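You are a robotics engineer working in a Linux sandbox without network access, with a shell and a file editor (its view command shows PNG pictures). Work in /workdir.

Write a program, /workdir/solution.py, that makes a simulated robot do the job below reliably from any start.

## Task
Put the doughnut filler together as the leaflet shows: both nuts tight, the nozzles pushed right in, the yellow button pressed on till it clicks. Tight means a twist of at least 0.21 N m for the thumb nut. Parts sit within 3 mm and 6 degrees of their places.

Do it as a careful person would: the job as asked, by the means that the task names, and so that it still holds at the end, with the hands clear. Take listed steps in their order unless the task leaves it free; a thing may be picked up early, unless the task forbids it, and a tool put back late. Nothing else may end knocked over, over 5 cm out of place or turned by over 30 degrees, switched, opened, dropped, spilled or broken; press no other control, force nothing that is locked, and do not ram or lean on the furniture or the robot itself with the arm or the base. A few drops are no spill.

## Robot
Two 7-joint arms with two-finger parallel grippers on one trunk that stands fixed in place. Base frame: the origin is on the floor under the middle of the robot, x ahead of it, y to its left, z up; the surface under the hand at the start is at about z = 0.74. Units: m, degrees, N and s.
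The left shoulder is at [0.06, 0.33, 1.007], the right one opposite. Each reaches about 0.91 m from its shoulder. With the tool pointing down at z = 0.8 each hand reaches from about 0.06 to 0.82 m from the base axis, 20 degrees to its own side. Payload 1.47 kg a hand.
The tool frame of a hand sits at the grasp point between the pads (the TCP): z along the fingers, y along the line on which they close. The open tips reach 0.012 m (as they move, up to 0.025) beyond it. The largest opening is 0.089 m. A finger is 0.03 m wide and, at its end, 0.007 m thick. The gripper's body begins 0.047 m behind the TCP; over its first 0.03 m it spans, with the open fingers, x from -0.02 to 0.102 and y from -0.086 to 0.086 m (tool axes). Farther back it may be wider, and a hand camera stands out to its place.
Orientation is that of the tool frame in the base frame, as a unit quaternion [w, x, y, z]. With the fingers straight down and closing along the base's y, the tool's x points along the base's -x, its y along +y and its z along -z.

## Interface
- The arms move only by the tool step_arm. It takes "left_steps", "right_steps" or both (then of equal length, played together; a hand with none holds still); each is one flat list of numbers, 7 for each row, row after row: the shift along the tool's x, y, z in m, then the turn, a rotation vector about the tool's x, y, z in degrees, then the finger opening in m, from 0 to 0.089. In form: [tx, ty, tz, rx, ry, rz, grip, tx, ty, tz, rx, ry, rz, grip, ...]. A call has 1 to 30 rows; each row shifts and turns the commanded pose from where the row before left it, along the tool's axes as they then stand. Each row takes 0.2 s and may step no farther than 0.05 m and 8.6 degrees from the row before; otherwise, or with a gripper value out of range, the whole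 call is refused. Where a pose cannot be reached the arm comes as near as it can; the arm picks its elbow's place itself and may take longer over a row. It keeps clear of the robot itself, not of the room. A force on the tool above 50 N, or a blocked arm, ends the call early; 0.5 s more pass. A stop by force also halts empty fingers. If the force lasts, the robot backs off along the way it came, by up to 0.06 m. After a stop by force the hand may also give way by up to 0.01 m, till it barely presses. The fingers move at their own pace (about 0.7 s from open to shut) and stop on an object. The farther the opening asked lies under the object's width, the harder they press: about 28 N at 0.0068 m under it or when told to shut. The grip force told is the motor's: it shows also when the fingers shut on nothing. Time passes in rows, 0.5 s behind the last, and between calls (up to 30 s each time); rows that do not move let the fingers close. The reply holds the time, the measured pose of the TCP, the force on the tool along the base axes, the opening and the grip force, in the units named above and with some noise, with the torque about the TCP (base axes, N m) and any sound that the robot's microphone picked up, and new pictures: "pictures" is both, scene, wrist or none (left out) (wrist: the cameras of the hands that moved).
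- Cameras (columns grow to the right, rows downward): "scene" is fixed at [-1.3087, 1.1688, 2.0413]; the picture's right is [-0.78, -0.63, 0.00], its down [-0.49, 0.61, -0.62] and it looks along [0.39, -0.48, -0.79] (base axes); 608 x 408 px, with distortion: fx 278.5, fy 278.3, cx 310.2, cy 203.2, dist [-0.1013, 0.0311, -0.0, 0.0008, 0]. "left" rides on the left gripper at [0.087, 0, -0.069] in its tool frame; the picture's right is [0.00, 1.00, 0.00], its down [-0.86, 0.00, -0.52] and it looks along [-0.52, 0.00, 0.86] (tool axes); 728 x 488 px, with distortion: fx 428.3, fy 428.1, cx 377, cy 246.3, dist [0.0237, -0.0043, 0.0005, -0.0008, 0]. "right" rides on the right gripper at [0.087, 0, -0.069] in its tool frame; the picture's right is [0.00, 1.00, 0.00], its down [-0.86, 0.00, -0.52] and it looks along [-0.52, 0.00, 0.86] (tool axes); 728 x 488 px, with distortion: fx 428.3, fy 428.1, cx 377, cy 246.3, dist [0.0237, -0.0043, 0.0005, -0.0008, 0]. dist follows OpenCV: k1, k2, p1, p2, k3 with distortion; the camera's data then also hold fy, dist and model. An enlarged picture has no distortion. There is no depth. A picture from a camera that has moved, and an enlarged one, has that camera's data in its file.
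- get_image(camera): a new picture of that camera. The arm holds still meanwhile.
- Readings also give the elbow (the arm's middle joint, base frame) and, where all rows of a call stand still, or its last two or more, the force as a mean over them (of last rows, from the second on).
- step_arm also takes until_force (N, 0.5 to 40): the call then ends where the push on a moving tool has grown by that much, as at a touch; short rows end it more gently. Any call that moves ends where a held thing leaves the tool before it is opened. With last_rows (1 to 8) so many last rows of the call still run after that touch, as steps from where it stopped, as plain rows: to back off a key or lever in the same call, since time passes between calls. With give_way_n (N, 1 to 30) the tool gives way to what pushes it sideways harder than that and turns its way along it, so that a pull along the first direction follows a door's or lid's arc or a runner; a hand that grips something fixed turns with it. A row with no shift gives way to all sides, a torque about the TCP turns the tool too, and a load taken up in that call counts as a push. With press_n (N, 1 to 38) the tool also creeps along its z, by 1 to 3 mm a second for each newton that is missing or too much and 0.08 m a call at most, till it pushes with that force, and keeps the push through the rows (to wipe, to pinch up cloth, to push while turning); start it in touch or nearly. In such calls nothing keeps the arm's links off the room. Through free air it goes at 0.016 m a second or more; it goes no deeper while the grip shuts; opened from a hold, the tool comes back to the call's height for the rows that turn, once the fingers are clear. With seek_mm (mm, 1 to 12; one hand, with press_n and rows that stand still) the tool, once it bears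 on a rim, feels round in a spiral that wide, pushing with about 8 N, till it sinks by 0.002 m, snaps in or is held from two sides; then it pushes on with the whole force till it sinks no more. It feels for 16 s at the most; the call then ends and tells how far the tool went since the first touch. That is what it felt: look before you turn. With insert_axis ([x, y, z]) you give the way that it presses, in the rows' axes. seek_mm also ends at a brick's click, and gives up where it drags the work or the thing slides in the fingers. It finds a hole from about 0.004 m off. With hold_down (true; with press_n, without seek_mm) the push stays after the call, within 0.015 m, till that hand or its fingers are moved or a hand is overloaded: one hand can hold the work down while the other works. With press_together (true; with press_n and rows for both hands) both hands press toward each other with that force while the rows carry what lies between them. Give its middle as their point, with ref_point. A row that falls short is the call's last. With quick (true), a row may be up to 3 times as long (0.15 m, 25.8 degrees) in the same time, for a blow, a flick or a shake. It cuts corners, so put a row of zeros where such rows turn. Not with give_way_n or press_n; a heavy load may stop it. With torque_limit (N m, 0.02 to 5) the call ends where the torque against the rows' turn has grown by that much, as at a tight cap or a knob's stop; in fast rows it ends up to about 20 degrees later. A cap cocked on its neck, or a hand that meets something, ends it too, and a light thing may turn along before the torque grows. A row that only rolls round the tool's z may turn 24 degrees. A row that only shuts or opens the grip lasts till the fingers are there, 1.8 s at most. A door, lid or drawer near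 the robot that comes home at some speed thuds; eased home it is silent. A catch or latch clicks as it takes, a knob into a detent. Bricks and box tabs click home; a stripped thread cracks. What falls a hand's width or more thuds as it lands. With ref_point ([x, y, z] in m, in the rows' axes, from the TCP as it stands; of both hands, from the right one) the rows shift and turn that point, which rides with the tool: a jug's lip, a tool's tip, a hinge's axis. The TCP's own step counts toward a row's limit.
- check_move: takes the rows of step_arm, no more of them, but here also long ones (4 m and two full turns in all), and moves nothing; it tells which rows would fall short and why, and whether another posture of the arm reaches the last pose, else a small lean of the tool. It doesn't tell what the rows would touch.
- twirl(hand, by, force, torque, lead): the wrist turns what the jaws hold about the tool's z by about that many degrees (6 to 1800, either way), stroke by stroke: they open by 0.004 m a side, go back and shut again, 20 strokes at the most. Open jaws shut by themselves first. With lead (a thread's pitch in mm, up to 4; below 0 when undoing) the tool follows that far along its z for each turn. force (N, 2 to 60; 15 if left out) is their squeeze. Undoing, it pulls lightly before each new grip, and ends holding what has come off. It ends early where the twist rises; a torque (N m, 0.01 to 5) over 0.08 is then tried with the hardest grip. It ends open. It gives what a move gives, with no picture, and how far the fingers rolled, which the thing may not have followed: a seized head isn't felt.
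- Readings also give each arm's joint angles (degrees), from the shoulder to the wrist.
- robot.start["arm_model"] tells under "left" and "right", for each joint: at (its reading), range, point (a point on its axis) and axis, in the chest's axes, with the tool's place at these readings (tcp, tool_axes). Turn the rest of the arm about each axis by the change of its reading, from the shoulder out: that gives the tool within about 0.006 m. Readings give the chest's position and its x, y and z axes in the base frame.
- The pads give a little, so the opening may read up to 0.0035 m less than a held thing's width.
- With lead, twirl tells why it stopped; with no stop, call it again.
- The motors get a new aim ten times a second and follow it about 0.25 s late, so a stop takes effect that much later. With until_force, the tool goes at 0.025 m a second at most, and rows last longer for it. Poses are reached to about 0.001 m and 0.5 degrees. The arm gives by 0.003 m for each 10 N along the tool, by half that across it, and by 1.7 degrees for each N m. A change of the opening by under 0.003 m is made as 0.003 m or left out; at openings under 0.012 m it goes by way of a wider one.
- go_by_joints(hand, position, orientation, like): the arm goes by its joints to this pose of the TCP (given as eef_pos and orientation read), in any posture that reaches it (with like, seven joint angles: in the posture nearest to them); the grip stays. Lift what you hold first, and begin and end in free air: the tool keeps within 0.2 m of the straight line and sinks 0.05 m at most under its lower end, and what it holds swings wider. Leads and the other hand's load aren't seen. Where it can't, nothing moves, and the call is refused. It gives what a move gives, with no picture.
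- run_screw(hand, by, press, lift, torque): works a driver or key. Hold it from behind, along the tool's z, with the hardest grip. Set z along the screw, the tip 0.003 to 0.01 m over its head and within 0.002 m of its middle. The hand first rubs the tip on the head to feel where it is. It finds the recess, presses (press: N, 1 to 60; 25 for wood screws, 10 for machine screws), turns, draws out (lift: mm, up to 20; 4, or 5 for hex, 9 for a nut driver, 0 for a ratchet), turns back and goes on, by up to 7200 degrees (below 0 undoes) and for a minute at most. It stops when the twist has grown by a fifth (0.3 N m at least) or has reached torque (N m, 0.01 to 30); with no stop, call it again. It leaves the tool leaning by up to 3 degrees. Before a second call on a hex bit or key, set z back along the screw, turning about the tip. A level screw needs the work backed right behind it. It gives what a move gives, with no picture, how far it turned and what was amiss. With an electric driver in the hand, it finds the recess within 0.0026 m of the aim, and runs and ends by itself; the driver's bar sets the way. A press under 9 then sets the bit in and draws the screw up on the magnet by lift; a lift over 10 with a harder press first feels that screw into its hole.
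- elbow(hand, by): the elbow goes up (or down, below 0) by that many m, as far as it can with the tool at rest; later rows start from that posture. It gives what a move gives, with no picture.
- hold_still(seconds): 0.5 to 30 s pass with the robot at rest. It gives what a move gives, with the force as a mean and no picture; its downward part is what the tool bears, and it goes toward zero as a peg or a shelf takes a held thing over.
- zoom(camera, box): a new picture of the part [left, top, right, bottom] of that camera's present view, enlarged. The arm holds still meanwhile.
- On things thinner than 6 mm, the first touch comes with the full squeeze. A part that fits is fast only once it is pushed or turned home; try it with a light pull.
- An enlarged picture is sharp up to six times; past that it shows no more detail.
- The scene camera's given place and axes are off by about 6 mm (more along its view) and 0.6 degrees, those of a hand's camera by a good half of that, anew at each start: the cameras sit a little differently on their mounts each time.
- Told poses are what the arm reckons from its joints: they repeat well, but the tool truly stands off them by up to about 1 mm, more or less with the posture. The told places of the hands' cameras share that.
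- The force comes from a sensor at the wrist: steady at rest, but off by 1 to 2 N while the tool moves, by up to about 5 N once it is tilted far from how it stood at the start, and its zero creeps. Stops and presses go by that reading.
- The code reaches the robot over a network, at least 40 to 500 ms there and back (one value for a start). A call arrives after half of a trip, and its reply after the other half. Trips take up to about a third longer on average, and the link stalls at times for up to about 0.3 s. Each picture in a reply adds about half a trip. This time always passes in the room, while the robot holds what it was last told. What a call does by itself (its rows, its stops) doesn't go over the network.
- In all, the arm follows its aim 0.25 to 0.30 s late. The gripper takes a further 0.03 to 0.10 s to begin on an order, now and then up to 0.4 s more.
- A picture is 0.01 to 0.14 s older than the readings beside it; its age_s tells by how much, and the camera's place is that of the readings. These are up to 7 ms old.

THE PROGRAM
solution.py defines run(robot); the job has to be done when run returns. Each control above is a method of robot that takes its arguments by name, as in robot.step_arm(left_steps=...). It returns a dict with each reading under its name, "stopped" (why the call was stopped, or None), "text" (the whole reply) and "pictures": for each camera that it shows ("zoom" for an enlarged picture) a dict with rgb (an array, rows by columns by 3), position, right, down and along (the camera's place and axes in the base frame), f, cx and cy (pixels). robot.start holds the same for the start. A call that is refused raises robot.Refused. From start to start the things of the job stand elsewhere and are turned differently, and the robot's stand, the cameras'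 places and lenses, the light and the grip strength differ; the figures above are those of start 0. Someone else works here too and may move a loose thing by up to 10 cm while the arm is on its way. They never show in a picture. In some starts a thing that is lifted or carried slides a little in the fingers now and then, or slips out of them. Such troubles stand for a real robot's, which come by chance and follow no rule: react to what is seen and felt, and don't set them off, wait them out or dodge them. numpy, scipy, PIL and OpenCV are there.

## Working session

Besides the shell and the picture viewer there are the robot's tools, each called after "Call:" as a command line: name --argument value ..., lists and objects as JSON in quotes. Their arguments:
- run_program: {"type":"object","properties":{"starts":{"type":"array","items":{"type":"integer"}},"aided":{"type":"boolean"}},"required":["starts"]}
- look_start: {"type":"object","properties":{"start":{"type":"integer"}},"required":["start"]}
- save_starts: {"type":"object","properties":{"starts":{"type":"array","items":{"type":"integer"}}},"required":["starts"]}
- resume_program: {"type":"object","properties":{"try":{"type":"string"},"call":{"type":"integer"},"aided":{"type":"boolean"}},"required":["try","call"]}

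Start 0 reads:
time_s: 0.0
left_eef_pos: [0.4625, -0.0015, 1.1002]
left_orientation: [-0.001, 0.001, 1.0, 0.0]
left_ft_force: [0.0, 0.0, 0.0]
left_moment: [0.0, 0.0, 0.0]
left_width: 0.0888
left_grasp_force: 0.0
left_joint angles: [28.9, 9.7, 12.1, 83.4, -2.0, 87.2, -139.3]
left_elbow: [0.1418, 0.272, 1.287]
right_eef_pos: [0.4257, -0.4386, 1.0508]
right_orientation: [0.0, 0.0, 1.0, -0.001]
right_ft_force: [0.0, 0.0, 0.0]
right_moment: [0.0, 0.0, 0.0]
right_width: 0.0888
right_grasp_force: 0.0
right_joint angles: [-71.1, -28.4, 43.5, 121.6, 19.4, 80.3, 145.5]
right_elbow: [0.06, -0.218, 1.2828]
chest position: [0.0, -0.0, 1.0068]
chest axes: [[1.0, 0.0004, 0.0], [-0.0004, 1.0, 0.0], [0.0, 0.0, 1.0]]
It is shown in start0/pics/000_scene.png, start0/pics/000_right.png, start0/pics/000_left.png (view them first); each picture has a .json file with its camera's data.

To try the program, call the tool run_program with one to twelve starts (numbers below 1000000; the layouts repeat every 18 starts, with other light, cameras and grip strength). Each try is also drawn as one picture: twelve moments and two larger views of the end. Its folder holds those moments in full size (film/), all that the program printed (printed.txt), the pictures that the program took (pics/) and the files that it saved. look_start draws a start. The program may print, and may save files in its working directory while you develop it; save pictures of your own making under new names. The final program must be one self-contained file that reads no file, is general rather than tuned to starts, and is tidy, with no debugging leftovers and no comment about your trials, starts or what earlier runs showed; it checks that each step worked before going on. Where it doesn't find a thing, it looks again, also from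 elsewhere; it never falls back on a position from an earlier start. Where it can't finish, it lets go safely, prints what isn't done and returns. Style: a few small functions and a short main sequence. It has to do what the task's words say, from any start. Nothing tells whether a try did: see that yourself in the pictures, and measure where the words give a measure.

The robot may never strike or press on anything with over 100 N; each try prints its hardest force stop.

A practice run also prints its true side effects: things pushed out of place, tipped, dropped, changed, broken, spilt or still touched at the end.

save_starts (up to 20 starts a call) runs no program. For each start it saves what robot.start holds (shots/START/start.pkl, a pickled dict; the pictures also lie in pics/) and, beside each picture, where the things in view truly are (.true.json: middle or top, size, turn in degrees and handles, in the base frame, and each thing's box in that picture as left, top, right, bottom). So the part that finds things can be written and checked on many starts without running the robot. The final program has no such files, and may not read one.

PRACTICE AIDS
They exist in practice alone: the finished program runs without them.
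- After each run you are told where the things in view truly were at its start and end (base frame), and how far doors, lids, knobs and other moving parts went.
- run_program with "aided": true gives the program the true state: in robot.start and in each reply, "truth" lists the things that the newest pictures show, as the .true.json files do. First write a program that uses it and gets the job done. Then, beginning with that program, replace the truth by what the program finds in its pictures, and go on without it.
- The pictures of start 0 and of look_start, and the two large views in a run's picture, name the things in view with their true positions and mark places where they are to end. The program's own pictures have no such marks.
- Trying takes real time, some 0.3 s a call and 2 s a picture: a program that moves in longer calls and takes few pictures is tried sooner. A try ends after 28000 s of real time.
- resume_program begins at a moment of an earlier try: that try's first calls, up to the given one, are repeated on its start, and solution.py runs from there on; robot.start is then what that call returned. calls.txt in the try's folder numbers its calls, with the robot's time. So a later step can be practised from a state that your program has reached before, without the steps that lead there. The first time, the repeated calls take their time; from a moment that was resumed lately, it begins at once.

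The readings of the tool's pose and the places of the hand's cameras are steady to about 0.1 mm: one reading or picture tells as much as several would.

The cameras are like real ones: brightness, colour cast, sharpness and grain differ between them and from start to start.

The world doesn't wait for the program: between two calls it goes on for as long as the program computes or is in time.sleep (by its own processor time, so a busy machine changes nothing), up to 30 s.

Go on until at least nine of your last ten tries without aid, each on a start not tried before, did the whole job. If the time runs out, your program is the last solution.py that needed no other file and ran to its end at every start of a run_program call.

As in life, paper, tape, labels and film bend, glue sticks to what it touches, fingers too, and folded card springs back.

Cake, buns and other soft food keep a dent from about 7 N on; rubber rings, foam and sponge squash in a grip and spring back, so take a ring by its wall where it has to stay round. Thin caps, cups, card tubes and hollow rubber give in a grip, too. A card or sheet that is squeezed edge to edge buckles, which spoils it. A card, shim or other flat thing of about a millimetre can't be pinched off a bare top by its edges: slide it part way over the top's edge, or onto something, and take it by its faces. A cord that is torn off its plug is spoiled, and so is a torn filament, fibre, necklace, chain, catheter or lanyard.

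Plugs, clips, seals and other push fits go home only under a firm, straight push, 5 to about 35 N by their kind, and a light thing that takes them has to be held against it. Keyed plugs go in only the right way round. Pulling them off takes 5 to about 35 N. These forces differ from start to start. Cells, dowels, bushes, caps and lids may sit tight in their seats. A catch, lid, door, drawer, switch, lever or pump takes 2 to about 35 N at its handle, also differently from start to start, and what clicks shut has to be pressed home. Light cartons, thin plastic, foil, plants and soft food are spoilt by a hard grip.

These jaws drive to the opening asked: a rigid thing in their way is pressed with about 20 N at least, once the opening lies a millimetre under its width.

```bash
cd /workdir; ls -laR . | head -50; cat start0/pics/*.json
```

```text
.:
total 16
drwxr-xr-x  4 agent agent 4096 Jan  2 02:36 .
drwxr-xr-x 22 root  root  4096 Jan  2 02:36 ..
drwxr-xr-x  2 agent agent 4096 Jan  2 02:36 pics
drwxr-xr-x  3 agent agent 4096 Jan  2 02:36 start0

./pics:
total 8
drwxr-xr-x 2 agent agent 4096 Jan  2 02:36 .
drwxr-xr-x 4 agent agent 4096 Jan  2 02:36 ..

./start0:
total 12
drwxr-xr-x 3 agent agent 4096 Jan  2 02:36 .
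drwxr-xr-x 4 agent agent 4096 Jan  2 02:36 ..
drwxr-xr-x 2 agent agent 4096 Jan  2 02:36 pics

./start0/pics:
total 1372
drwxr-xr-x 2 agent agent   4096 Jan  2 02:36 .
drwxr-xr-x 3 agent agent   4096 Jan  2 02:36 ..
-rw-r--r-- 1 agent agent    274 Jan  1  1970 000_left.json
-rw-r--r-- 1 agent agent 483561 Jan  1  1970 000_left.png
-rw-r--r-- 1 agent agent    275 Jan  1  1970 000_right.json
-rw-r--r-- 1 agent agent 463844 Jan  1  1970 000_right.png
-rw-r--r-- 1 agent agent    274 Jan  1  1970 000_scene.json
-rw-r--r-- 1 agent agent 427653 Jan  1  1970 000_scene.png
{"position": [0.3762, -0.0011, 1.171], "right": [0.0029, 1.0, 0.0021], "down": [0.8565, -0.0036, 0.5162], "along": [0.5162, 0.0002, -0.8565], "f": 428.3, "cx": 377.0, "cy": 246.3, "fy": 428.1, "dist": [0.0237, -0.0043, 0.0005, -0.0008, 0], "model": "radial", "age_s": 0.025}{"position": [0.3388, -0.4387, 1.1205], "right": [0.0011, 1.0, -0.0003], "down": [0.8554, -0.0008, 0.518], "along": [0.518, -0.0009, -0.8554], "f": 428.3, "cx": 377.0, "cy": 246.3, "fy": 428.1, "dist": [0.0237, -0.0043, 0.0005, -0.0008, 0], "model": "radial", "age_s": 0.033}{"position": [-1.3087, 1.1688, 2.0413], "right": [-0.7796, -0.6263, 0.0], "down": [-0.4917, 0.612, -0.6194], "along": [0.3879, -0.4828, -0.7851], "f": 278.5, "cx": 310.2, "cy": 203.2, "fy": 278.3, "dist": [-0.1013, 0.0311, -0.0, 0.0008, 0], "model": "radial", "age_s": 0.07}
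```

View /workdir/start0/pics/000_scene.png

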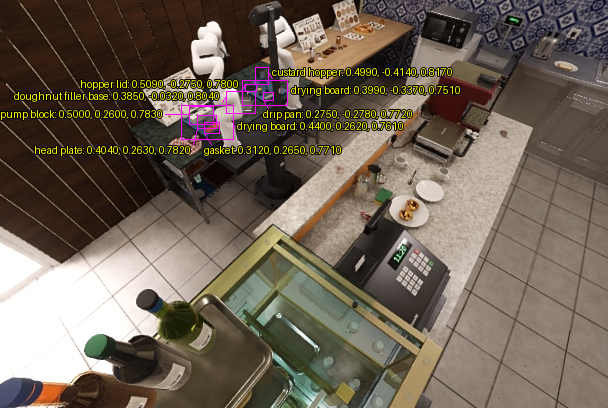

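View /workdir/start0/pics/000_right.png

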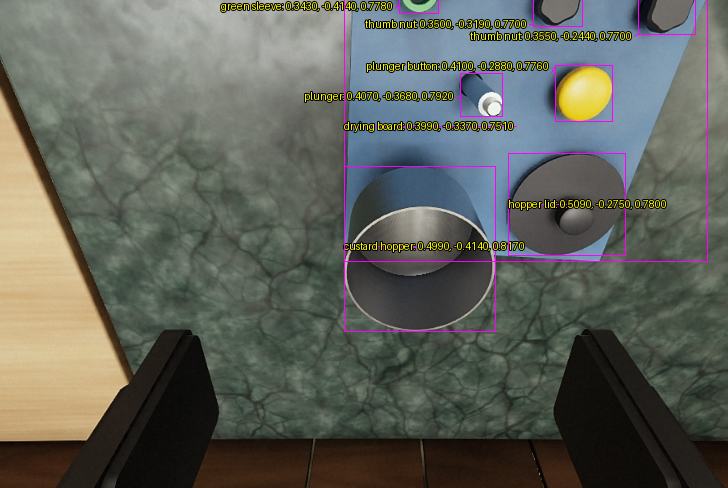

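View /workdir/start0/pics/000_left.png

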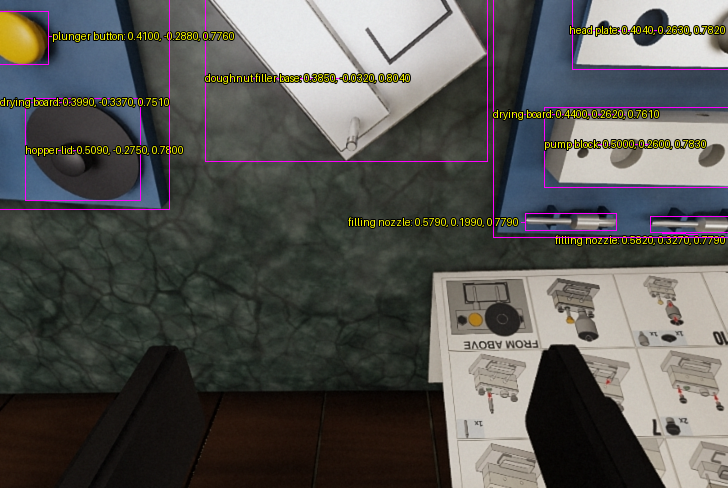

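Call:
save_starts --starts '[0,1,2,3,4,5,6,7,8,9,10,11,12,13,14,15,16,17]'

```text
shots/0: start.pkl, pics/000_scene.true.json, pics/000_right.true.json, pics/000_left.true.json
shots/1: start.pkl, pics/000_scene.true.json, pics/000_right.true.json, pics/000_left.true.json
shots/2: start.pkl, pics/000_scene.true.json, pics/000_right.true.json, pics/000_left.true.json
shots/3: start.pkl, pics/000_scene.true.json, pics/000_right.true.json, pics/000_left.true.json
shots/4: start.pkl, pics/000_scene.true.json, pics/000_right.true.json, pics/000_left.true.json
shots/5: start.pkl, pics/000_scene.true.json, pics/000_right.true.json, pics/000_left.true.json
shots/6: start.pkl, pics/000_scene.true.json, pics/000_right.true.json, pics/000_left.true.json
shots/7: start.pkl, pics/000_scene.true.json, pics/000_right.true.json, pics/000_left.true.json
shots/8: start.pkl, pics/000_scene.true.json, pics/000_right.true.json, pics/000_left.true.json
shots/9: start.pkl, pics/000_scene.true.json, pics/000_right.true.json, pics/000_left.true.json
shots/10: start.pkl, pics/000_scene.true.json, pics/000_right.true.json, pics/000_left.true.json
shots/11: start.pkl, pics/000_scene.true.json, pics/000_right.true.json, pics/000_left.true.json
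shots/12: start.pkl, pics/000_scene.true.json, pics/000_right.true.json, pics/000_left.true.json
shots/13: start.pkl, pics/000_scene.true.json, pics/000_right.true.json, pics/000_left.true.json
shots/14: start.pkl, pics/000_scene.true.json, pics/000_right.true.json, pics/000_left.true.json
shots/15: start.pkl, pics/000_scene.true.json, pics/000_right.true.json, pics/000_left.true.json
shots/16: start.pkl, pics/000_scene.true.json, pics/000_right.true.json, pics/000_left.true.json
shots/17: start.pkl, pics/000_scene.true.json, pics/000_right.true.json, pics/000_left.true.json
```

Call:
look_start --start 1

```text
time_s: 0.0
left_eef_pos: [0.4627, -0.0055, 1.0278]
left_orientation: [0.0, 0.0, 1.0, 0.0]
left_ft_force: [0.0, 0.0, 0.0]
left_moment: [0.0, 0.0, 0.0]
left_width: 0.0887
left_grasp_force: 0.2
left_joint angles: [32.9, 9.0, 7.5, 96.1, -1.2, 75.0, -139.3]
left_elbow: [0.1379, 0.2711, 1.2881]
right_eef_pos: [0.3834, -0.4322, 1.1059]
right_orientation: [0.0, 0.0, 1.0, 0.0]
right_ft_force: [0.0, 0.0, 0.0]
right_moment: [0.0, 0.0, 0.0]
right_width: 0.0887
right_grasp_force: 0.0
right_joint angles: [-60.9, -32.3, 30.6, 118.7, 15.8, 89.9, 145.6]
right_elbow: [0.0259, -0.2141, 1.2792]
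chest position: [-0.0001, -0.0, 1.0069]
chest axes: [[1.0, 0.0, 0.0], [0.0, 1.0, 0.0], [0.0, 0.0, 1.0]]
pictures: runs/002_start1/pics/000_scene.png, runs/002_start1/pics/000_right.png, runs/002_start1/pics/000_left.png
```

```bash
cd /workdir; ls shots/0 shots/0/pics; python3 - <<'E'
import json,pickle
for c in ['scene','right','left']:
    d=json.load(open(f'shots/0/pics/000_{c}.true.json'))
    print(c, type(d))
    for t in (d if isinstance(d,list) else d.items()): print('  ',t)
s=pickle.load(open('shots/0/start.pkl','rb'))
for k,v in s.items():
    if k=='pictures':
        for c,p in v.items(): print(c,{a:(b if a!='rgb' else b.shape) for a,b in p.items()})
    else: print(k,v)
E
nproc; free -g; python3 -c "import cv2,scipy,numpy;print(cv2.__version__,scipy.__version__,numpy.__version__)"; pip list 2>/dev/null
```

```text
shots/0:
pics
start.pkl

shots/0/pics:
000_left.json
000_left.png
000_left.true.json
000_right.json
000_right.png
000_right.true.json
000_scene.json
000_scene.png
000_scene.true.json
scene <class 'dict'>
   ('time_s', 0.0)
   ('things', [{'name': 'doughnut filler base', 'centre': [0.385, -0.032, 0.804], 'size': [0.22, 0.16, 0.127], 'yaw': -142.0, 'tilt': 0, 'foot_top_z': [0.74, 0.867], 'box': [226, 91, 255, 113]}, {'name': 'drip pan', 'centre': [0.275, -0.278, 0.772], 'size': [0.12, 0.056, 0.02], 'yaw': -94.0, 'tilt': 0, 'foot_top_z': [0.762, 0.782], 'box': [263, 92, 273, 100]}, {'name': 'pump block', 'centre': [0.5, 0.26, 0.783], 'size': [0.184, 0.056, 0.042], 'yaw': -92.0, 'tilt': 0, 'foot_top_z': [0.762, 0.804], 'box': [189, 106, 213, 124]}, {'name': 'green sleeve', 'centre': [0.343, -0.414, 0.778], 'size': [0.025, 0.025, 0.032], 'yaw': -94.0, 'tilt': 0, 'foot_top_z': [0.762, 0.794]}, {'name': 'gasket', 'centre': [0.312, 0.265, 0.771], 'size':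 [0.184, 0.052, 0.003], 'yaw': -92.0, 'tilt': 0, 'foot_top_z': [0.77, 0.773], 'box': [204, 122, 219, 133]}, {'name': 'head plate', 'centre': [0.404, 0.263, 0.782], 'size': [0.184, 0.056, 0.024], 'yaw': -92.0, 'tilt': 0, 'foot_top_z': [0.77, 0.794], 'box': [197, 115, 216, 128]}, {'name': 'custard hopper', 'centre': [0.499, -0.414, 0.817], 'size': [0.096, 0.094, 0.146], 'yaw': -94.0, 'tilt': 0, 'foot_top_z': [0.744, 0.89], 'box': [255, 67, 268, 84]}, {'name': 'hopper lid', 'centre': [0.509, -0.275, 0.78], 'size': [0.098, 0.098, 0.037], 'yaw': -94.0, 'tilt': 0, 'foot_top_z': [0.762, 0.799], 'box': [245, 84, 256, 91]}, {'name': 'plunger', 'centre': [0.407, -0.368, 0.792], 'size': [0.015, 0.015, 0.097], 'yaw': -94.0, 'tilt': 0, 'foot_top_z': [0.744, 0.841]}, {'name': 'filling nozzle', 'centre': [0.582, 0.327, 0.779], 'size': [0.017, 0.091, 0.017], 'yaw': -2.0, 'tilt': 0, 'foot_top_z': [0.77, 0.787]}, {'name': 'filling nozzle', 'centre': [0.579, 0.199, 0.779], 'size': [0.017, 0.091, 0.017], 'yaw': -2.0, 'tilt': 0, 'foot_top_z': [0.77, 0.787]}, {'name': 'thumb nut', 'centre': [0.355, -0.244, 0.77], 'size': [0.029, 0.029, 0.03], 'yaw': -94.0, 'tilt': 0, 'foot_top_z': [0.755, 0.785]}, {'name': 'thumb nut', 'centre': [0.35, -0.319, 0.77], 'size': [0.029, 0.029, 0.03], 'yaw': -94.0, 'tilt': 0, 'foot_top_z': [0.755, 0.785]}, {'name': 'plunger button', 'centre': [0.41, -0.288, 0.776], 'size': [0.038, 0.038, 0.028], 'yaw': -94.0, 'tilt': 0, 'foot_top_z': [0.762, 0.79]}, {'name': 'drying board', 'centre': [0.399, -0.337, 0.751], 'size': [0.25, 0.33, 0.022], 'yaw': -94.0, 'tilt': 0, 'foot_top_z': [0.74, 0.762], 'box': [242, 80, 287, 105]}, {'name': 'drying board', 'centre': [0.44, 0.262, 0.761], 'size': [0.25, 0.33, 0.042], 'yaw': -92.0, 'tilt': 0, 'foot_top_z': [0.74, 0.782], 'box': [181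, 105, 233, 139]}])
right <class 'dict'>
   ('time_s', 0.0)
   ('things', [{'name': 'doughnut filler base', 'centre': [0.385, -0.032, 0.804], 'size': [0.22, 0.16, 0.127], 'yaw': -142.0, 'tilt': 0, 'foot_top_z': [0.74, 0.867]}, {'name': 'drip pan', 'centre': [0.275, -0.278, 0.772], 'size': [0.12, 0.056, 0.02], 'yaw': -94.0, 'tilt': 0, 'foot_top_z': [0.762, 0.782]}, {'name': 'pump block', 'centre': [0.5, 0.26, 0.783], 'size': [0.184, 0.056, 0.042], 'yaw': -92.0, 'tilt': 0, 'foot_top_z': [0.762, 0.804]}, {'name': 'green sleeve', 'centre': [0.343, -0.414, 0.778], 'size': [0.025, 0.025, 0.032], 'yaw': -94.0, 'tilt': 0, 'foot_top_z': [0.762, 0.794], 'box': [399, -3, 438, 13]}, {'name': 'gasket', 'centre': [0.312, 0.265, 0.771], 'size': [0.184, 0.052, 0.003], 'yaw': -92.0, 'tilt': 0, 'foot_top_z': [0.77, 0.773]}, {'name': 'head plate', 'centre': [0.404, 0.263, 0.782], 'size': [0.184, 0.056, 0.024], 'yaw': -92.0, 'tilt': 0, 'foot_top_z': [0.77, 0.794]}, {'name': 'custard hopper', 'centre': [0.499, -0.414, 0.817], 'size': [0.096, 0.094, 0.146], 'yaw': -94.0, 'tilt': 0, 'foot_top_z': [0.744, 0.89], 'box': [344, 166, 495, 331]}, {'name': 'hopper lid', 'centre': [0.509, -0.275, 0.78], 'size': [0.098, 0.098, 0.037], 'yaw': -94.0, 'tilt': 0, 'foot_top_z': [0.762, 0.799], 'box': [508, 153, 625, 255]}, {'name': 'plunger', 'centre': [0.407, -0.368, 0.792], 'size': [0.015, 0.015, 0.097], 'yaw': -94.0, 'tilt': 0, 'foot_top_z': [0.744, 0.841], 'box': [460, 73, 502, 116]}, {'name': 'filling nozzle', 'centre': [0.582, 0.327, 0.779], 'size': [0.017, 0.091, 0.017], 'yaw': -2.0, 'tilt': 0, 'foot_top_z': [0.77, 0.787]}, {'name': 'filling nozzle', 'centre': [0.579, 0.199, 0.779], 'size': [0.017, 0.091, 0.017], 'yaw': -2.0, 'tilt': 0, 'foot_top_z': [0.77, 0.787]}, {'name': 'thumb nut', 'centre': [0.355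, -0.244, 0.77], 'size': [0.029, 0.029, 0.03], 'yaw': -94.0, 'tilt': 0, 'foot_top_z': [0.755, 0.785], 'box': [638, -5, 695, 34]}, {'name': 'thumb nut', 'centre': [0.35, -0.319, 0.77], 'size': [0.029, 0.029, 0.03], 'yaw': -94.0, 'tilt': 0, 'foot_top_z': [0.755, 0.785], 'box': [533, -4, 582, 26]}, {'name': 'plunger button', 'centre': [0.41, -0.288, 0.776], 'size': [0.038, 0.038, 0.028], 'yaw': -94.0, 'tilt': 0, 'foot_top_z': [0.762, 0.79], 'box': [555, 65, 612, 121]}, {'name': 'drying board', 'centre': [0.399, -0.337, 0.751], 'size': [0.25, 0.33, 0.022], 'yaw': -94.0, 'tilt': 0, 'foot_top_z': [0.74, 0.762], 'box': [344, -5, 707, 261]}, {'name': 'drying board', 'centre': [0.44, 0.262, 0.761], 'size': [0.25, 0.33, 0.042], 'yaw': -92.0, 'tilt': 0, 'foot_top_z': [0.74, 0.782]}])
left <class 'dict'>
   ('time_s', 0.0)
   ('things', [{'name': 'doughnut filler base', 'centre': [0.385, -0.032, 0.804], 'size': [0.22, 0.16, 0.127], 'yaw': -142.0, 'tilt': 0, 'foot_top_z': [0.74, 0.867], 'box': [205, -4, 487, 161]}, {'name': 'drip pan', 'centre': [0.275, -0.278, 0.772], 'size': [0.12, 0.056, 0.02], 'yaw': -94.0, 'tilt': 0, 'foot_top_z': [0.762, 0.782]}, {'name': 'pump block', 'centre': [0.5, 0.26, 0.783], 'size': [0.184, 0.056, 0.042], 'yaw': -92.0, 'tilt': 0, 'foot_top_z': [0.762, 0.804], 'box': [544, 107, 754, 187]}, {'name': 'green sleeve', 'centre': [0.343, -0.414, 0.778], 'size': [0.025, 0.025, 0.032], 'yaw': -94.0, 'tilt': 0, 'foot_top_z': [0.762, 0.794]}, {'name': 'gasket', 'centre': [0.312, 0.265, 0.771], 'size': [0.184, 0.052, 0.003], 'yaw': -92.0, 'tilt': 0, 'foot_top_z': [0.77, 0.773]}, {'name': 'head plate', 'centre': [0.404, 0.263, 0.782], 'size': [0.184, 0.056, 0.024], 'yaw': -92.0, 'tilt': 0, 'foot_top_z': [0.77, 0.794], 'box': [572, -6, 755, 69]}, {'name': 'custard hopper',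 'centre': [0.499, -0.414, 0.817], 'size': [0.096, 0.094, 0.146], 'yaw': -94.0, 'tilt': 0, 'foot_top_z': [0.744, 0.89]}, {'name': 'hopper lid', 'centre': [0.509, -0.275, 0.78], 'size': [0.098, 0.098, 0.037], 'yaw': -94.0, 'tilt': 0, 'foot_top_z': [0.762, 0.799], 'box': [25, 98, 140, 200]}, {'name': 'plunger', 'centre': [0.407, -0.368, 0.792], 'size': [0.015, 0.015, 0.097], 'yaw': -94.0, 'tilt': 0, 'foot_top_z': [0.744, 0.841]}, {'name': 'filling nozzle', 'centre': [0.582, 0.327, 0.779], 'size': [0.017, 0.091, 0.017], 'yaw': -2.0, 'tilt': 0, 'foot_top_z': [0.77, 0.787], 'box': [650, 216, 744, 232]}, {'name': 'filling nozzle', 'centre': [0.579, 0.199, 0.779], 'size': [0.017, 0.091, 0.017], 'yaw': -2.0, 'tilt': 0, 'foot_top_z': [0.77, 0.787], 'box': [525, 213, 616, 230]}, {'name': 'thumb nut', 'centre': [0.355, -0.244, 0.77], 'size': [0.029, 0.029, 0.03], 'yaw': -94.0, 'tilt': 0, 'foot_top_z': [0.755, 0.785]}, {'name': 'thumb nut', 'centre': [0.35, -0.319, 0.77], 'size': [0.029, 0.029, 0.03], 'yaw': -94.0, 'tilt': 0, 'foot_top_z': [0.755, 0.785]}, {'name': 'plunger button', 'centre': [0.41, -0.288, 0.776], 'size': [0.038, 0.038, 0.028], 'yaw': -94.0, 'tilt': 0, 'foot_top_z': [0.762, 0.79], 'box': [-3, 11, 48, 64]}, {'name': 'drying board', 'centre': [0.399, -0.337, 0.751], 'size': [0.25, 0.33, 0.022], 'yaw': -94.0, 'tilt': 0, 'foot_top_z': [0.74, 0.762], 'box': [-3, -7, 169, 209]}, {'name': 'drying board', 'centre': [0.44, 0.262, 0.761], 'size': [0.25, 0.33, 0.042], 'yaw': -92.0, 'tilt': 0, 'foot_top_z': [0.74, 0.782], 'box': [493, -6, 755, 237]}])
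stopped None
text time_s: 0.0
left_eef_pos: [0.4625, -0.0015, 1.1002]
left_orientation: [-0.001, 0.001, 1.0, 0.0]
left_ft_force: [0.0, 0.0, 0.0]
left_moment: [0.0, 0.0, 0.0]
left_width: 0.0888
left_grasp_force: 0.0
left_joint angles: [28.9, 9.7, 12.1, 83.4, -2.0, 87.2, -139.3]
left_elbow: [0.1418, 0.272, 1.287]
right_eef_pos: [0.4257, -0.4386, 1.0508]
right_orientation: [0.0, 0.0, 1.0, -0.001]
right_ft_force: [0.0, 0.0, 0.0]
right_moment: [0.0, 0.0, 0.0]
right_width: 0.0888
right_grasp_force: 0.0
right_joint angles: [-71.1, -28.4, 43.5, 121.6, 19.4, 80.3, 145.5]
right_elbow: [0.06, -0.218, 1.2828]
chest position: [0.0, -0.0, 1.0068]
chest axes: [[1.0, 0.0004, 0.0], [-0.0004, 1.0, 0.0], [0.0, 0.0, 1.0]]
time_s 0.0
left_eef_pos [0.4625, -0.0015, 1.1002]
left_orientation [-0.001, 0.001, 1.0, 0.0]
left_ft_force [0.0, 0.0, 0.0]
left_moment [0.0, 0.0, 0.0]
left_width 0.0888
left_grasp_force 0.0
left_joint angles [28.9, 9.7, 12.1, 83.4, -2.0, 87.2, -139.3]
left_elbow [0.1418, 0.272, 1.287]
right_eef_pos [0.4257, -0.4386, 1.0508]
right_orientation [0.0, 0.0, 1.0, -0.001]
right_ft_force [0.0, 0.0, 0.0]
right_moment [0.0, 0.0, 0.0]
right_width 0.0888
right_grasp_force 0.0
right_joint angles [-71.1, -28.4, 43.5, 121.6, 19.4, 80.3, 145.5]
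right_elbow [0.06, -0.218, 1.2828]
chest position [0.0, -0.0, 1.0068]
chest axes [[1.0, 0.0004, 0.0], [-0.0004, 1.0, 0.0], [0.0, 0.0, 1.0]]
scene {'position': array([-1.3087,  1.1688,  2.0413]), 'right': array([-0.7796, -0.6263,  0.    ]), 'down': array([-0.4917,  0.612 , -0.6194]), 'along': array([ 0.3879, -0.4828, -0.7851]), 'f': 278.5, 'cx': 310.2, 'cy': 203.2, 'fy': 278.3, 'dist': array([-0.1013,  0.0311, -0.    ,  0.0008,  0.    ]), 'model': 'radial', 'age_s': 0.07, 'rgb': (408, 608, 3)}
right {'position': array([ 0.3388, -0.4387,  1.1205]), 'right': array([ 1.1e-03,  1.0e+00, -3.0e-04]), 'down': array([ 8.554e-01, -8.000e-04,  5.180e-01]), 'along': array([ 0.518 , -0.0009, -0.8554]), 'f': 428.3, 'cx': 377.0, 'cy': 246.3, 'fy': 428.1, 'dist': array([ 0.0237, -0.0043,  0.0005, -0.0008,  0.    ]), 'model': 'radial', 'age_s': 0.033, 'rgb': (488, 728, 3)}
left {'position': array([ 3.762e-01, -1.100e-03,  1.171e+00]), 'right': array([0.0029, 1.    , 0.0021]), 'down': array([ 0.8565, -0.0036,  0.5162]), 'along': array([ 5.162e-01,  2.000e-04, -8.565e-01]), 'f': 428.3, 'cx': 377.0, 'cy': 246.3, 'fy': 428.1, 'dist': array([ 0.0237, -0.0043,  0.0005, -0.0008,  0.    ]), 'model': 'radial', 'age_s': 0.025, 'rgb': (488, 728, 3)}
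arm_model {'left': {'at': [28.88, 9.67, 12.06, 83.42, -2.01, 87.19, -139.27], 'range': [[-175.0, 175.0], [-116.0, 118.0], [-175.0, 175.0], [-3.0, 181.0], [-175.0, 175.0], [-95.0, 178.0], [-175.0, 175.0]], 'point': [[0.06, 0.33, 0.0], [0.06, 0.33, 0.0], [0.1031, 0.3062, 0.2888], [0.1421, 0.2722, 0.2802], [0.4055, 0.0478, 0.3403], [0.4055, 0.0478, 0.3403], [0.4629, -0.0019, 0.2432]], 'axis': [[0.0, 0.0, -1.0], [0.483, 0.8756, 0.0], [-0.1471, 0.0812, -0.9858], [0.6527, 0.7568, -0.0351], [-0.7551, 0.6537, 0.0503], [0.6545, 0.7561, 0.0], [0.001, -0.0009, 1.0]], 'slides': [False, False, False, False, False, False, False], 'tcp': [0.4627, -0.0017, 0.0934], 'tool_axes': [[-1.0, 0.0026, 0.001], [0.0026, 1.0, 0.0009], [-0.001, 0.0009, -1.0]]}, 'right': {'at': [-71.06, -28.43, 43.51, 121.65, 19.36, 80.26, 145.47], 'range': [[-175.0, 175.0], [-116.0, 118.0], [-175.0, 175.0], [-3.0, 181.0], [-175.0, 175.0], [-95.0, 178.0], [-175.0, 175.0]], 'point': [[0.06, -0.33, 0.0], [0.06, -0.33, 0.0], [0.0147, -0.1981, 0.2577], [0.0598, -0.218, 0.2758], [0.3625, -0.3954, 0.2905], [0.3625, -0.3954, 0.2905], [0.4251, -0.4387, 0.1936]], 'axis': [[0.0, 0.0, 1.0], [0.9458, 0.3246, 0.0], [-0.1545, 0.4503, 0.8794], [0.4894, 0.8081, -0.3278], [0.8117, -0.5595, -0.1675], [0.5674, 0.8234, -0.0009], [0.0008, -0.0017, -1.0]], 'slides': [False, False, False, False, False, False, False], 'tcp': [0.4253, -0.4389, 0.0438], 'tool_axes': [[-1.0, 0.0006, -0.0008], [0.0006, 1.0, -0.0017], [0.0008, -0.0017, -1.0]]}}
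2
               total        used        free      shared  buff/cache   available
Mem:               3           0           3           0           0           3
Swap:              0           0           0
4.12.0 1.16.1 2.3.5
```

View /workdir/runs/002_start1/pics/000_left.png

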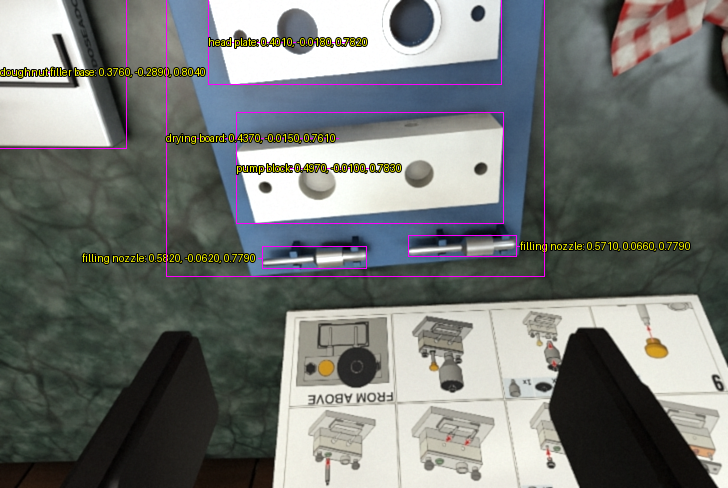

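View /workdir/runs/002_start1/pics/000_right.png

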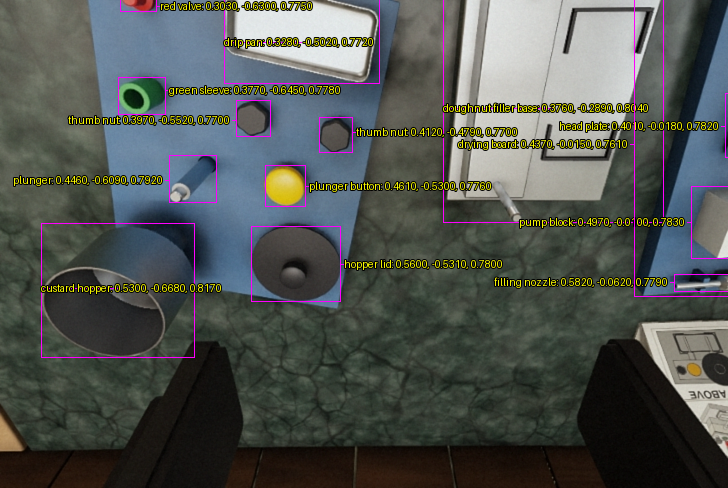

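```bash
cd /workdir; python3 - <<'E'
import json,pickle
for s in range(18):
    th={}
    st=pickle.load(open(f'shots/{s}/start.pkl','rb'))
    print('START',s, 'L',st['left_eef_pos'],'R',st['right_eef_pos'], 'chest',st['chest position'])
    seen=set()
    for c in ['scene','right','left']:
        d=json.load(open(f'shots/{s}/pics/000_{c}.true.json'))
        for t in d['things']:
            k=(t['name'],tuple(t['centre']))
            if k in seen: continue
            seen.add(k)
            if s<3 or t['name'] in('doughnut filler base','drying board') or t['name'] not in ['drip pan','pump block','green sleeve','gasket','head plate','custard hopper','hopper lid','plunger','filling nozzle','thumb nut','plunger button','red valve']:
                print('   ',t['name'],t['centre'],t['size'],t['yaw'],t['tilt'],t['foot_top_z'],{k:v for k,v in t.items() if k not in('name','centre','size','yaw','tilt','foot_top_z','box')})
E
```

```text
START 0 L [0.4625, -0.0015, 1.1002] R [0.4257, -0.4386, 1.0508] chest [0.0, -0.0, 1.0068]
    doughnut filler base [0.385, -0.032, 0.804] [0.22, 0.16, 0.127] -142.0 0 [0.74, 0.867] {}
    drip pan [0.275, -0.278, 0.772] [0.12, 0.056, 0.02] -94.0 0 [0.762, 0.782] {}
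    pump block [0.5, 0.26, 0.783] [0.184, 0.056, 0.042] -92.0 0 [0.762, 0.804] {}
    green sleeve [0.343, -0.414, 0.778] [0.025, 0.025, 0.032] -94.0 0 [0.762, 0.794] {}
    gasket [0.312, 0.265, 0.771] [0.184, 0.052, 0.003] -92.0 0 [0.77, 0.773] {}
    head plate [0.404, 0.263, 0.782] [0.184, 0.056, 0.024] -92.0 0 [0.77, 0.794] {}
    custard hopper [0.499, -0.414, 0.817] [0.096, 0.094, 0.146] -94.0 0 [0.744, 0.89] {}
    hopper lid [0.509, -0.275, 0.78] [0.098, 0.098, 0.037] -94.0 0 [0.762, 0.799] {}
    plunger [0.407, -0.368, 0.792] [0.015, 0.015, 0.097] -94.0 0 [0.744, 0.841] {}
    filling nozzle [0.582, 0.327, 0.779] [0.017, 0.091, 0.017] -2.0 0 [0.77, 0.787] {}
    filling nozzle [0.579, 0.199, 0.779] [0.017, 0.091, 0.017] -2.0 0 [0.77, 0.787] {}
    thumb nut [0.355, -0.244, 0.77] [0.029, 0.029, 0.03] -94.0 0 [0.755, 0.785] {}
    thumb nut [0.35, -0.319, 0.77] [0.029, 0.029, 0.03] -94.0 0 [0.755, 0.785] {}
    plunger button [0.41, -0.288, 0.776] [0.038, 0.038, 0.028] -94.0 0 [0.762, 0.79] {}
    drying board [0.399, -0.337, 0.751] [0.25, 0.33, 0.022] -94.0 0 [0.74, 0.762] {}
    drying board [0.44, 0.262, 0.761] [0.25, 0.33, 0.042] -92.0 0 [0.74, 0.782] {}
START 1 L [0.4627, -0.0055, 1.0278] R [0.3834, -0.4322, 1.1059] chest [-0.0001, -0.0, 1.0069]
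    doughnut filler base [0.376, -0.289, 0.804] [0.22, 0.16, 0.127] 179.0 0 [0.74, 0.867] {}
    drip pan [0.328, -0.502, 0.772] [0.12, 0.056, 0.02] -102.0 0 [0.762, 0.782] {}
    pump block [0.497, -0.01, 0.783] [0.184, 0.056, 0.042] -85.0 0 [0.762, 0.804] {}
    red valve [0.303, -0.63, 0.775] [0.02, 0.02, 0.027] -102.0 0 [0.762, 0.789] {}
    green sleeve [0.377, -0.645, 0.778] [0.025, 0.025, 0.032] -102.0 0 [0.762, 0.794] {}
    gasket [0.31, -0.026, 0.771] [0.184, 0.052, 0.003] -85.0 0 [0.77, 0.773] {}
    head plate [0.401, -0.018, 0.782] [0.184, 0.056, 0.024] -85.0 0 [0.77, 0.794] {}
    custard hopper [0.53, -0.668, 0.817] [0.096, 0.094, 0.146] -102.0 0 [0.744, 0.89] {}
    hopper lid [0.56, -0.531, 0.78] [0.098, 0.098, 0.037] -102.0 0 [0.762, 0.799] {}
    plunger [0.446, -0.609, 0.792] [0.015, 0.015, 0.097] -102.0 0 [0.744, 0.841] {}
    filling nozzle [0.571, 0.066, 0.779] [0.017, 0.091, 0.017] 5.0 0 [0.77, 0.787] {}
    filling nozzle [0.582, -0.062, 0.779] [0.017, 0.091, 0.017] 5.0 0 [0.77, 0.787] {}
    thumb nut [0.412, -0.479, 0.77] [0.029, 0.029, 0.03] -102.0 0 [0.755, 0.785] {}
    thumb nut [0.397, -0.552, 0.77] [0.029, 0.029, 0.03] -102.0 0 [0.755, 0.785] {}
    plunger button [0.461, -0.53, 0.776] [0.038, 0.038, 0.028] -102.0 0 [0.762, 0.79] {}
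    drying board [0.437, -0.015, 0.761] [0.25, 0.33, 0.042] -85.0 0 [0.74, 0.782] {}
START 2 L [0.4552, 0.0831, 0.9976] R [0.4757, -0.4656, 1.0712] chest [0.0001, 0.0001, 1.0069]
    doughnut filler base [0.41, -0.022, 0.804] [0.22, 0.16, 0.127] -108.0 0 [0.74, 0.867] {}
    drip pan [0.265, -0.262, 0.772] [0.12, 0.056, 0.02] -92.0 0 [0.762, 0.782] {}
    pump block [0.472, 0.281, 0.783] [0.184, 0.056, 0.042] -89.0 0 [0.762, 0.804] {}
    green sleeve [0.339, -0.394, 0.778] [0.025, 0.025, 0.032] -92.0 0 [0.762, 0.794] {}
    gasket [0.284, 0.276, 0.771] [0.184, 0.052, 0.003] -89.0 0 [0.77, 0.773] {}
    head plate [0.376, 0.278, 0.782] [0.184, 0.056, 0.024] -89.0 0 [0.77, 0.794] {}
    custard hopper [0.495, -0.389, 0.817] [0.096, 0.094, 0.146] -92.0 0 [0.744, 0.89] {}
    hopper lid [0.499, -0.249, 0.78] [0.098, 0.098, 0.037] -92.0 0 [0.762, 0.799] {}
    plunger [0.401, -0.346, 0.792] [0.015, 0.015, 0.097] -92.0 0 [0.744, 0.841] {}
    filling nozzle [0.55, 0.352, 0.779] [0.017, 0.091, 0.017] 1.0 0 [0.77, 0.787] {}
    filling nozzle [0.553, 0.224, 0.779] [0.017, 0.091, 0.017] 1.0 0 [0.77, 0.787] {}
    thumb nut [0.344, -0.224, 0.77] [0.029, 0.029, 0.03] -92.0 0 [0.755, 0.785] {}
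    thumb nut [0.342, -0.299, 0.77] [0.029, 0.029, 0.03] -92.0 0 [0.755, 0.785] {}
    plunger button [0.401, -0.266, 0.776] [0.038, 0.038, 0.028] -92.0 0 [0.762, 0.79] {}
    drying board [0.412, 0.279, 0.761] [0.25, 0.33, 0.042] -89.0 0 [0.74, 0.782] {}
    leaflet [0.737, 0.223, 0.873] [0.42, 0.193, 0.265] -84.0 0 [0.74, 1.005] {}
START 3 L [0.4626, -0.0112, 1.0266] R [0.4023, -0.3811, 1.0337] chest [0.0001, -0.0001, 1.007]
    doughnut filler base [0.597, -0.125, 0.804] [0.22, 0.16, 0.127] -179.0 0 [0.74, 0.867] {}
    drying board [0.593, 0.118, 0.761] [0.25, 0.33, 0.042] -84.0 0 [0.74, 0.782] {}
START 4 L [0.3069, 0.442, 1.0149] R [0.3891, 0.0453, 1.0976] chest [0.0, -0.0001, 1.0068]
    doughnut filler base [0.606, 0.436, 0.804] [0.22, 0.16, 0.127] 15.0 0 [0.74, 0.867] {}
    drying board [0.634, 0.13, 0.751] [0.25, 0.33, 0.022] -99.0 0 [0.74, 0.762] {}
START 5 L [0.4493, 0.2099, 1.0792] R [0.4131, -0.2092, 1.0795] chest [-0.0, 0.0, 1.0069]
    doughnut filler base [0.695, 0.076, 0.804] [0.22, 0.16, 0.127] -104.0 0 [0.74, 0.867] {}
    drying board [0.68, -0.236, 0.751] [0.25, 0.33, 0.022] -91.0 0 [0.74, 0.762] {}
START 6 L [0.4627, -0.0097, 1.0297] R [0.3597, -0.4481, 1.0846] chest [-0.0001, 0.0, 1.0069]
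    doughnut filler base [0.39, -0.078, 0.804] [0.22, 0.16, 0.127] -175.0 0 [0.74, 0.867] {}
    drying board [0.443, -0.394, 0.751] [0.25, 0.33, 0.022] -96.0 0 [0.74, 0.762] {}
START 7 L [0.4596, 0.6562, 1.0149] R [0.3924, -0.2449, 1.0663] chest [0.0, -0.0, 1.007]
    doughnut filler base [0.688, 0.062, 0.804] [0.22, 0.16, 0.127] -119.0 0 [0.74, 0.867] {}Traceback (most recent call last):
  File "<stdin>", line 14, in <module>
KeyError: 'size'
```

```bash
cd /workdir; mkdir -p dev; python3 - <<'E'
import pickle,cv2,numpy as np
for part in range(3):
    rows=[]
    for s in range(part*6,part*6+6,2):
        r=[]
        for ss in (s,s+1):
            st=pickle.load(open(f'shots/{ss}/start.pkl','rb'))
            for c in ['right','left']:
                im=cv2.resize(st['pictures'][c]['rgb'],(485,325),interpolation=cv2.INTER_AREA)
                cv2.putText(im,f'{ss}{c}',(5,20),0,0.7,(255,255,0),2)
                r.append(im)
        rows.append(np.hstack(r))
    cv2.imwrite(f'dev/ov{part}.png',np.vstack(rows)[:,:,::-1])
E
```

```text
(no output)
```

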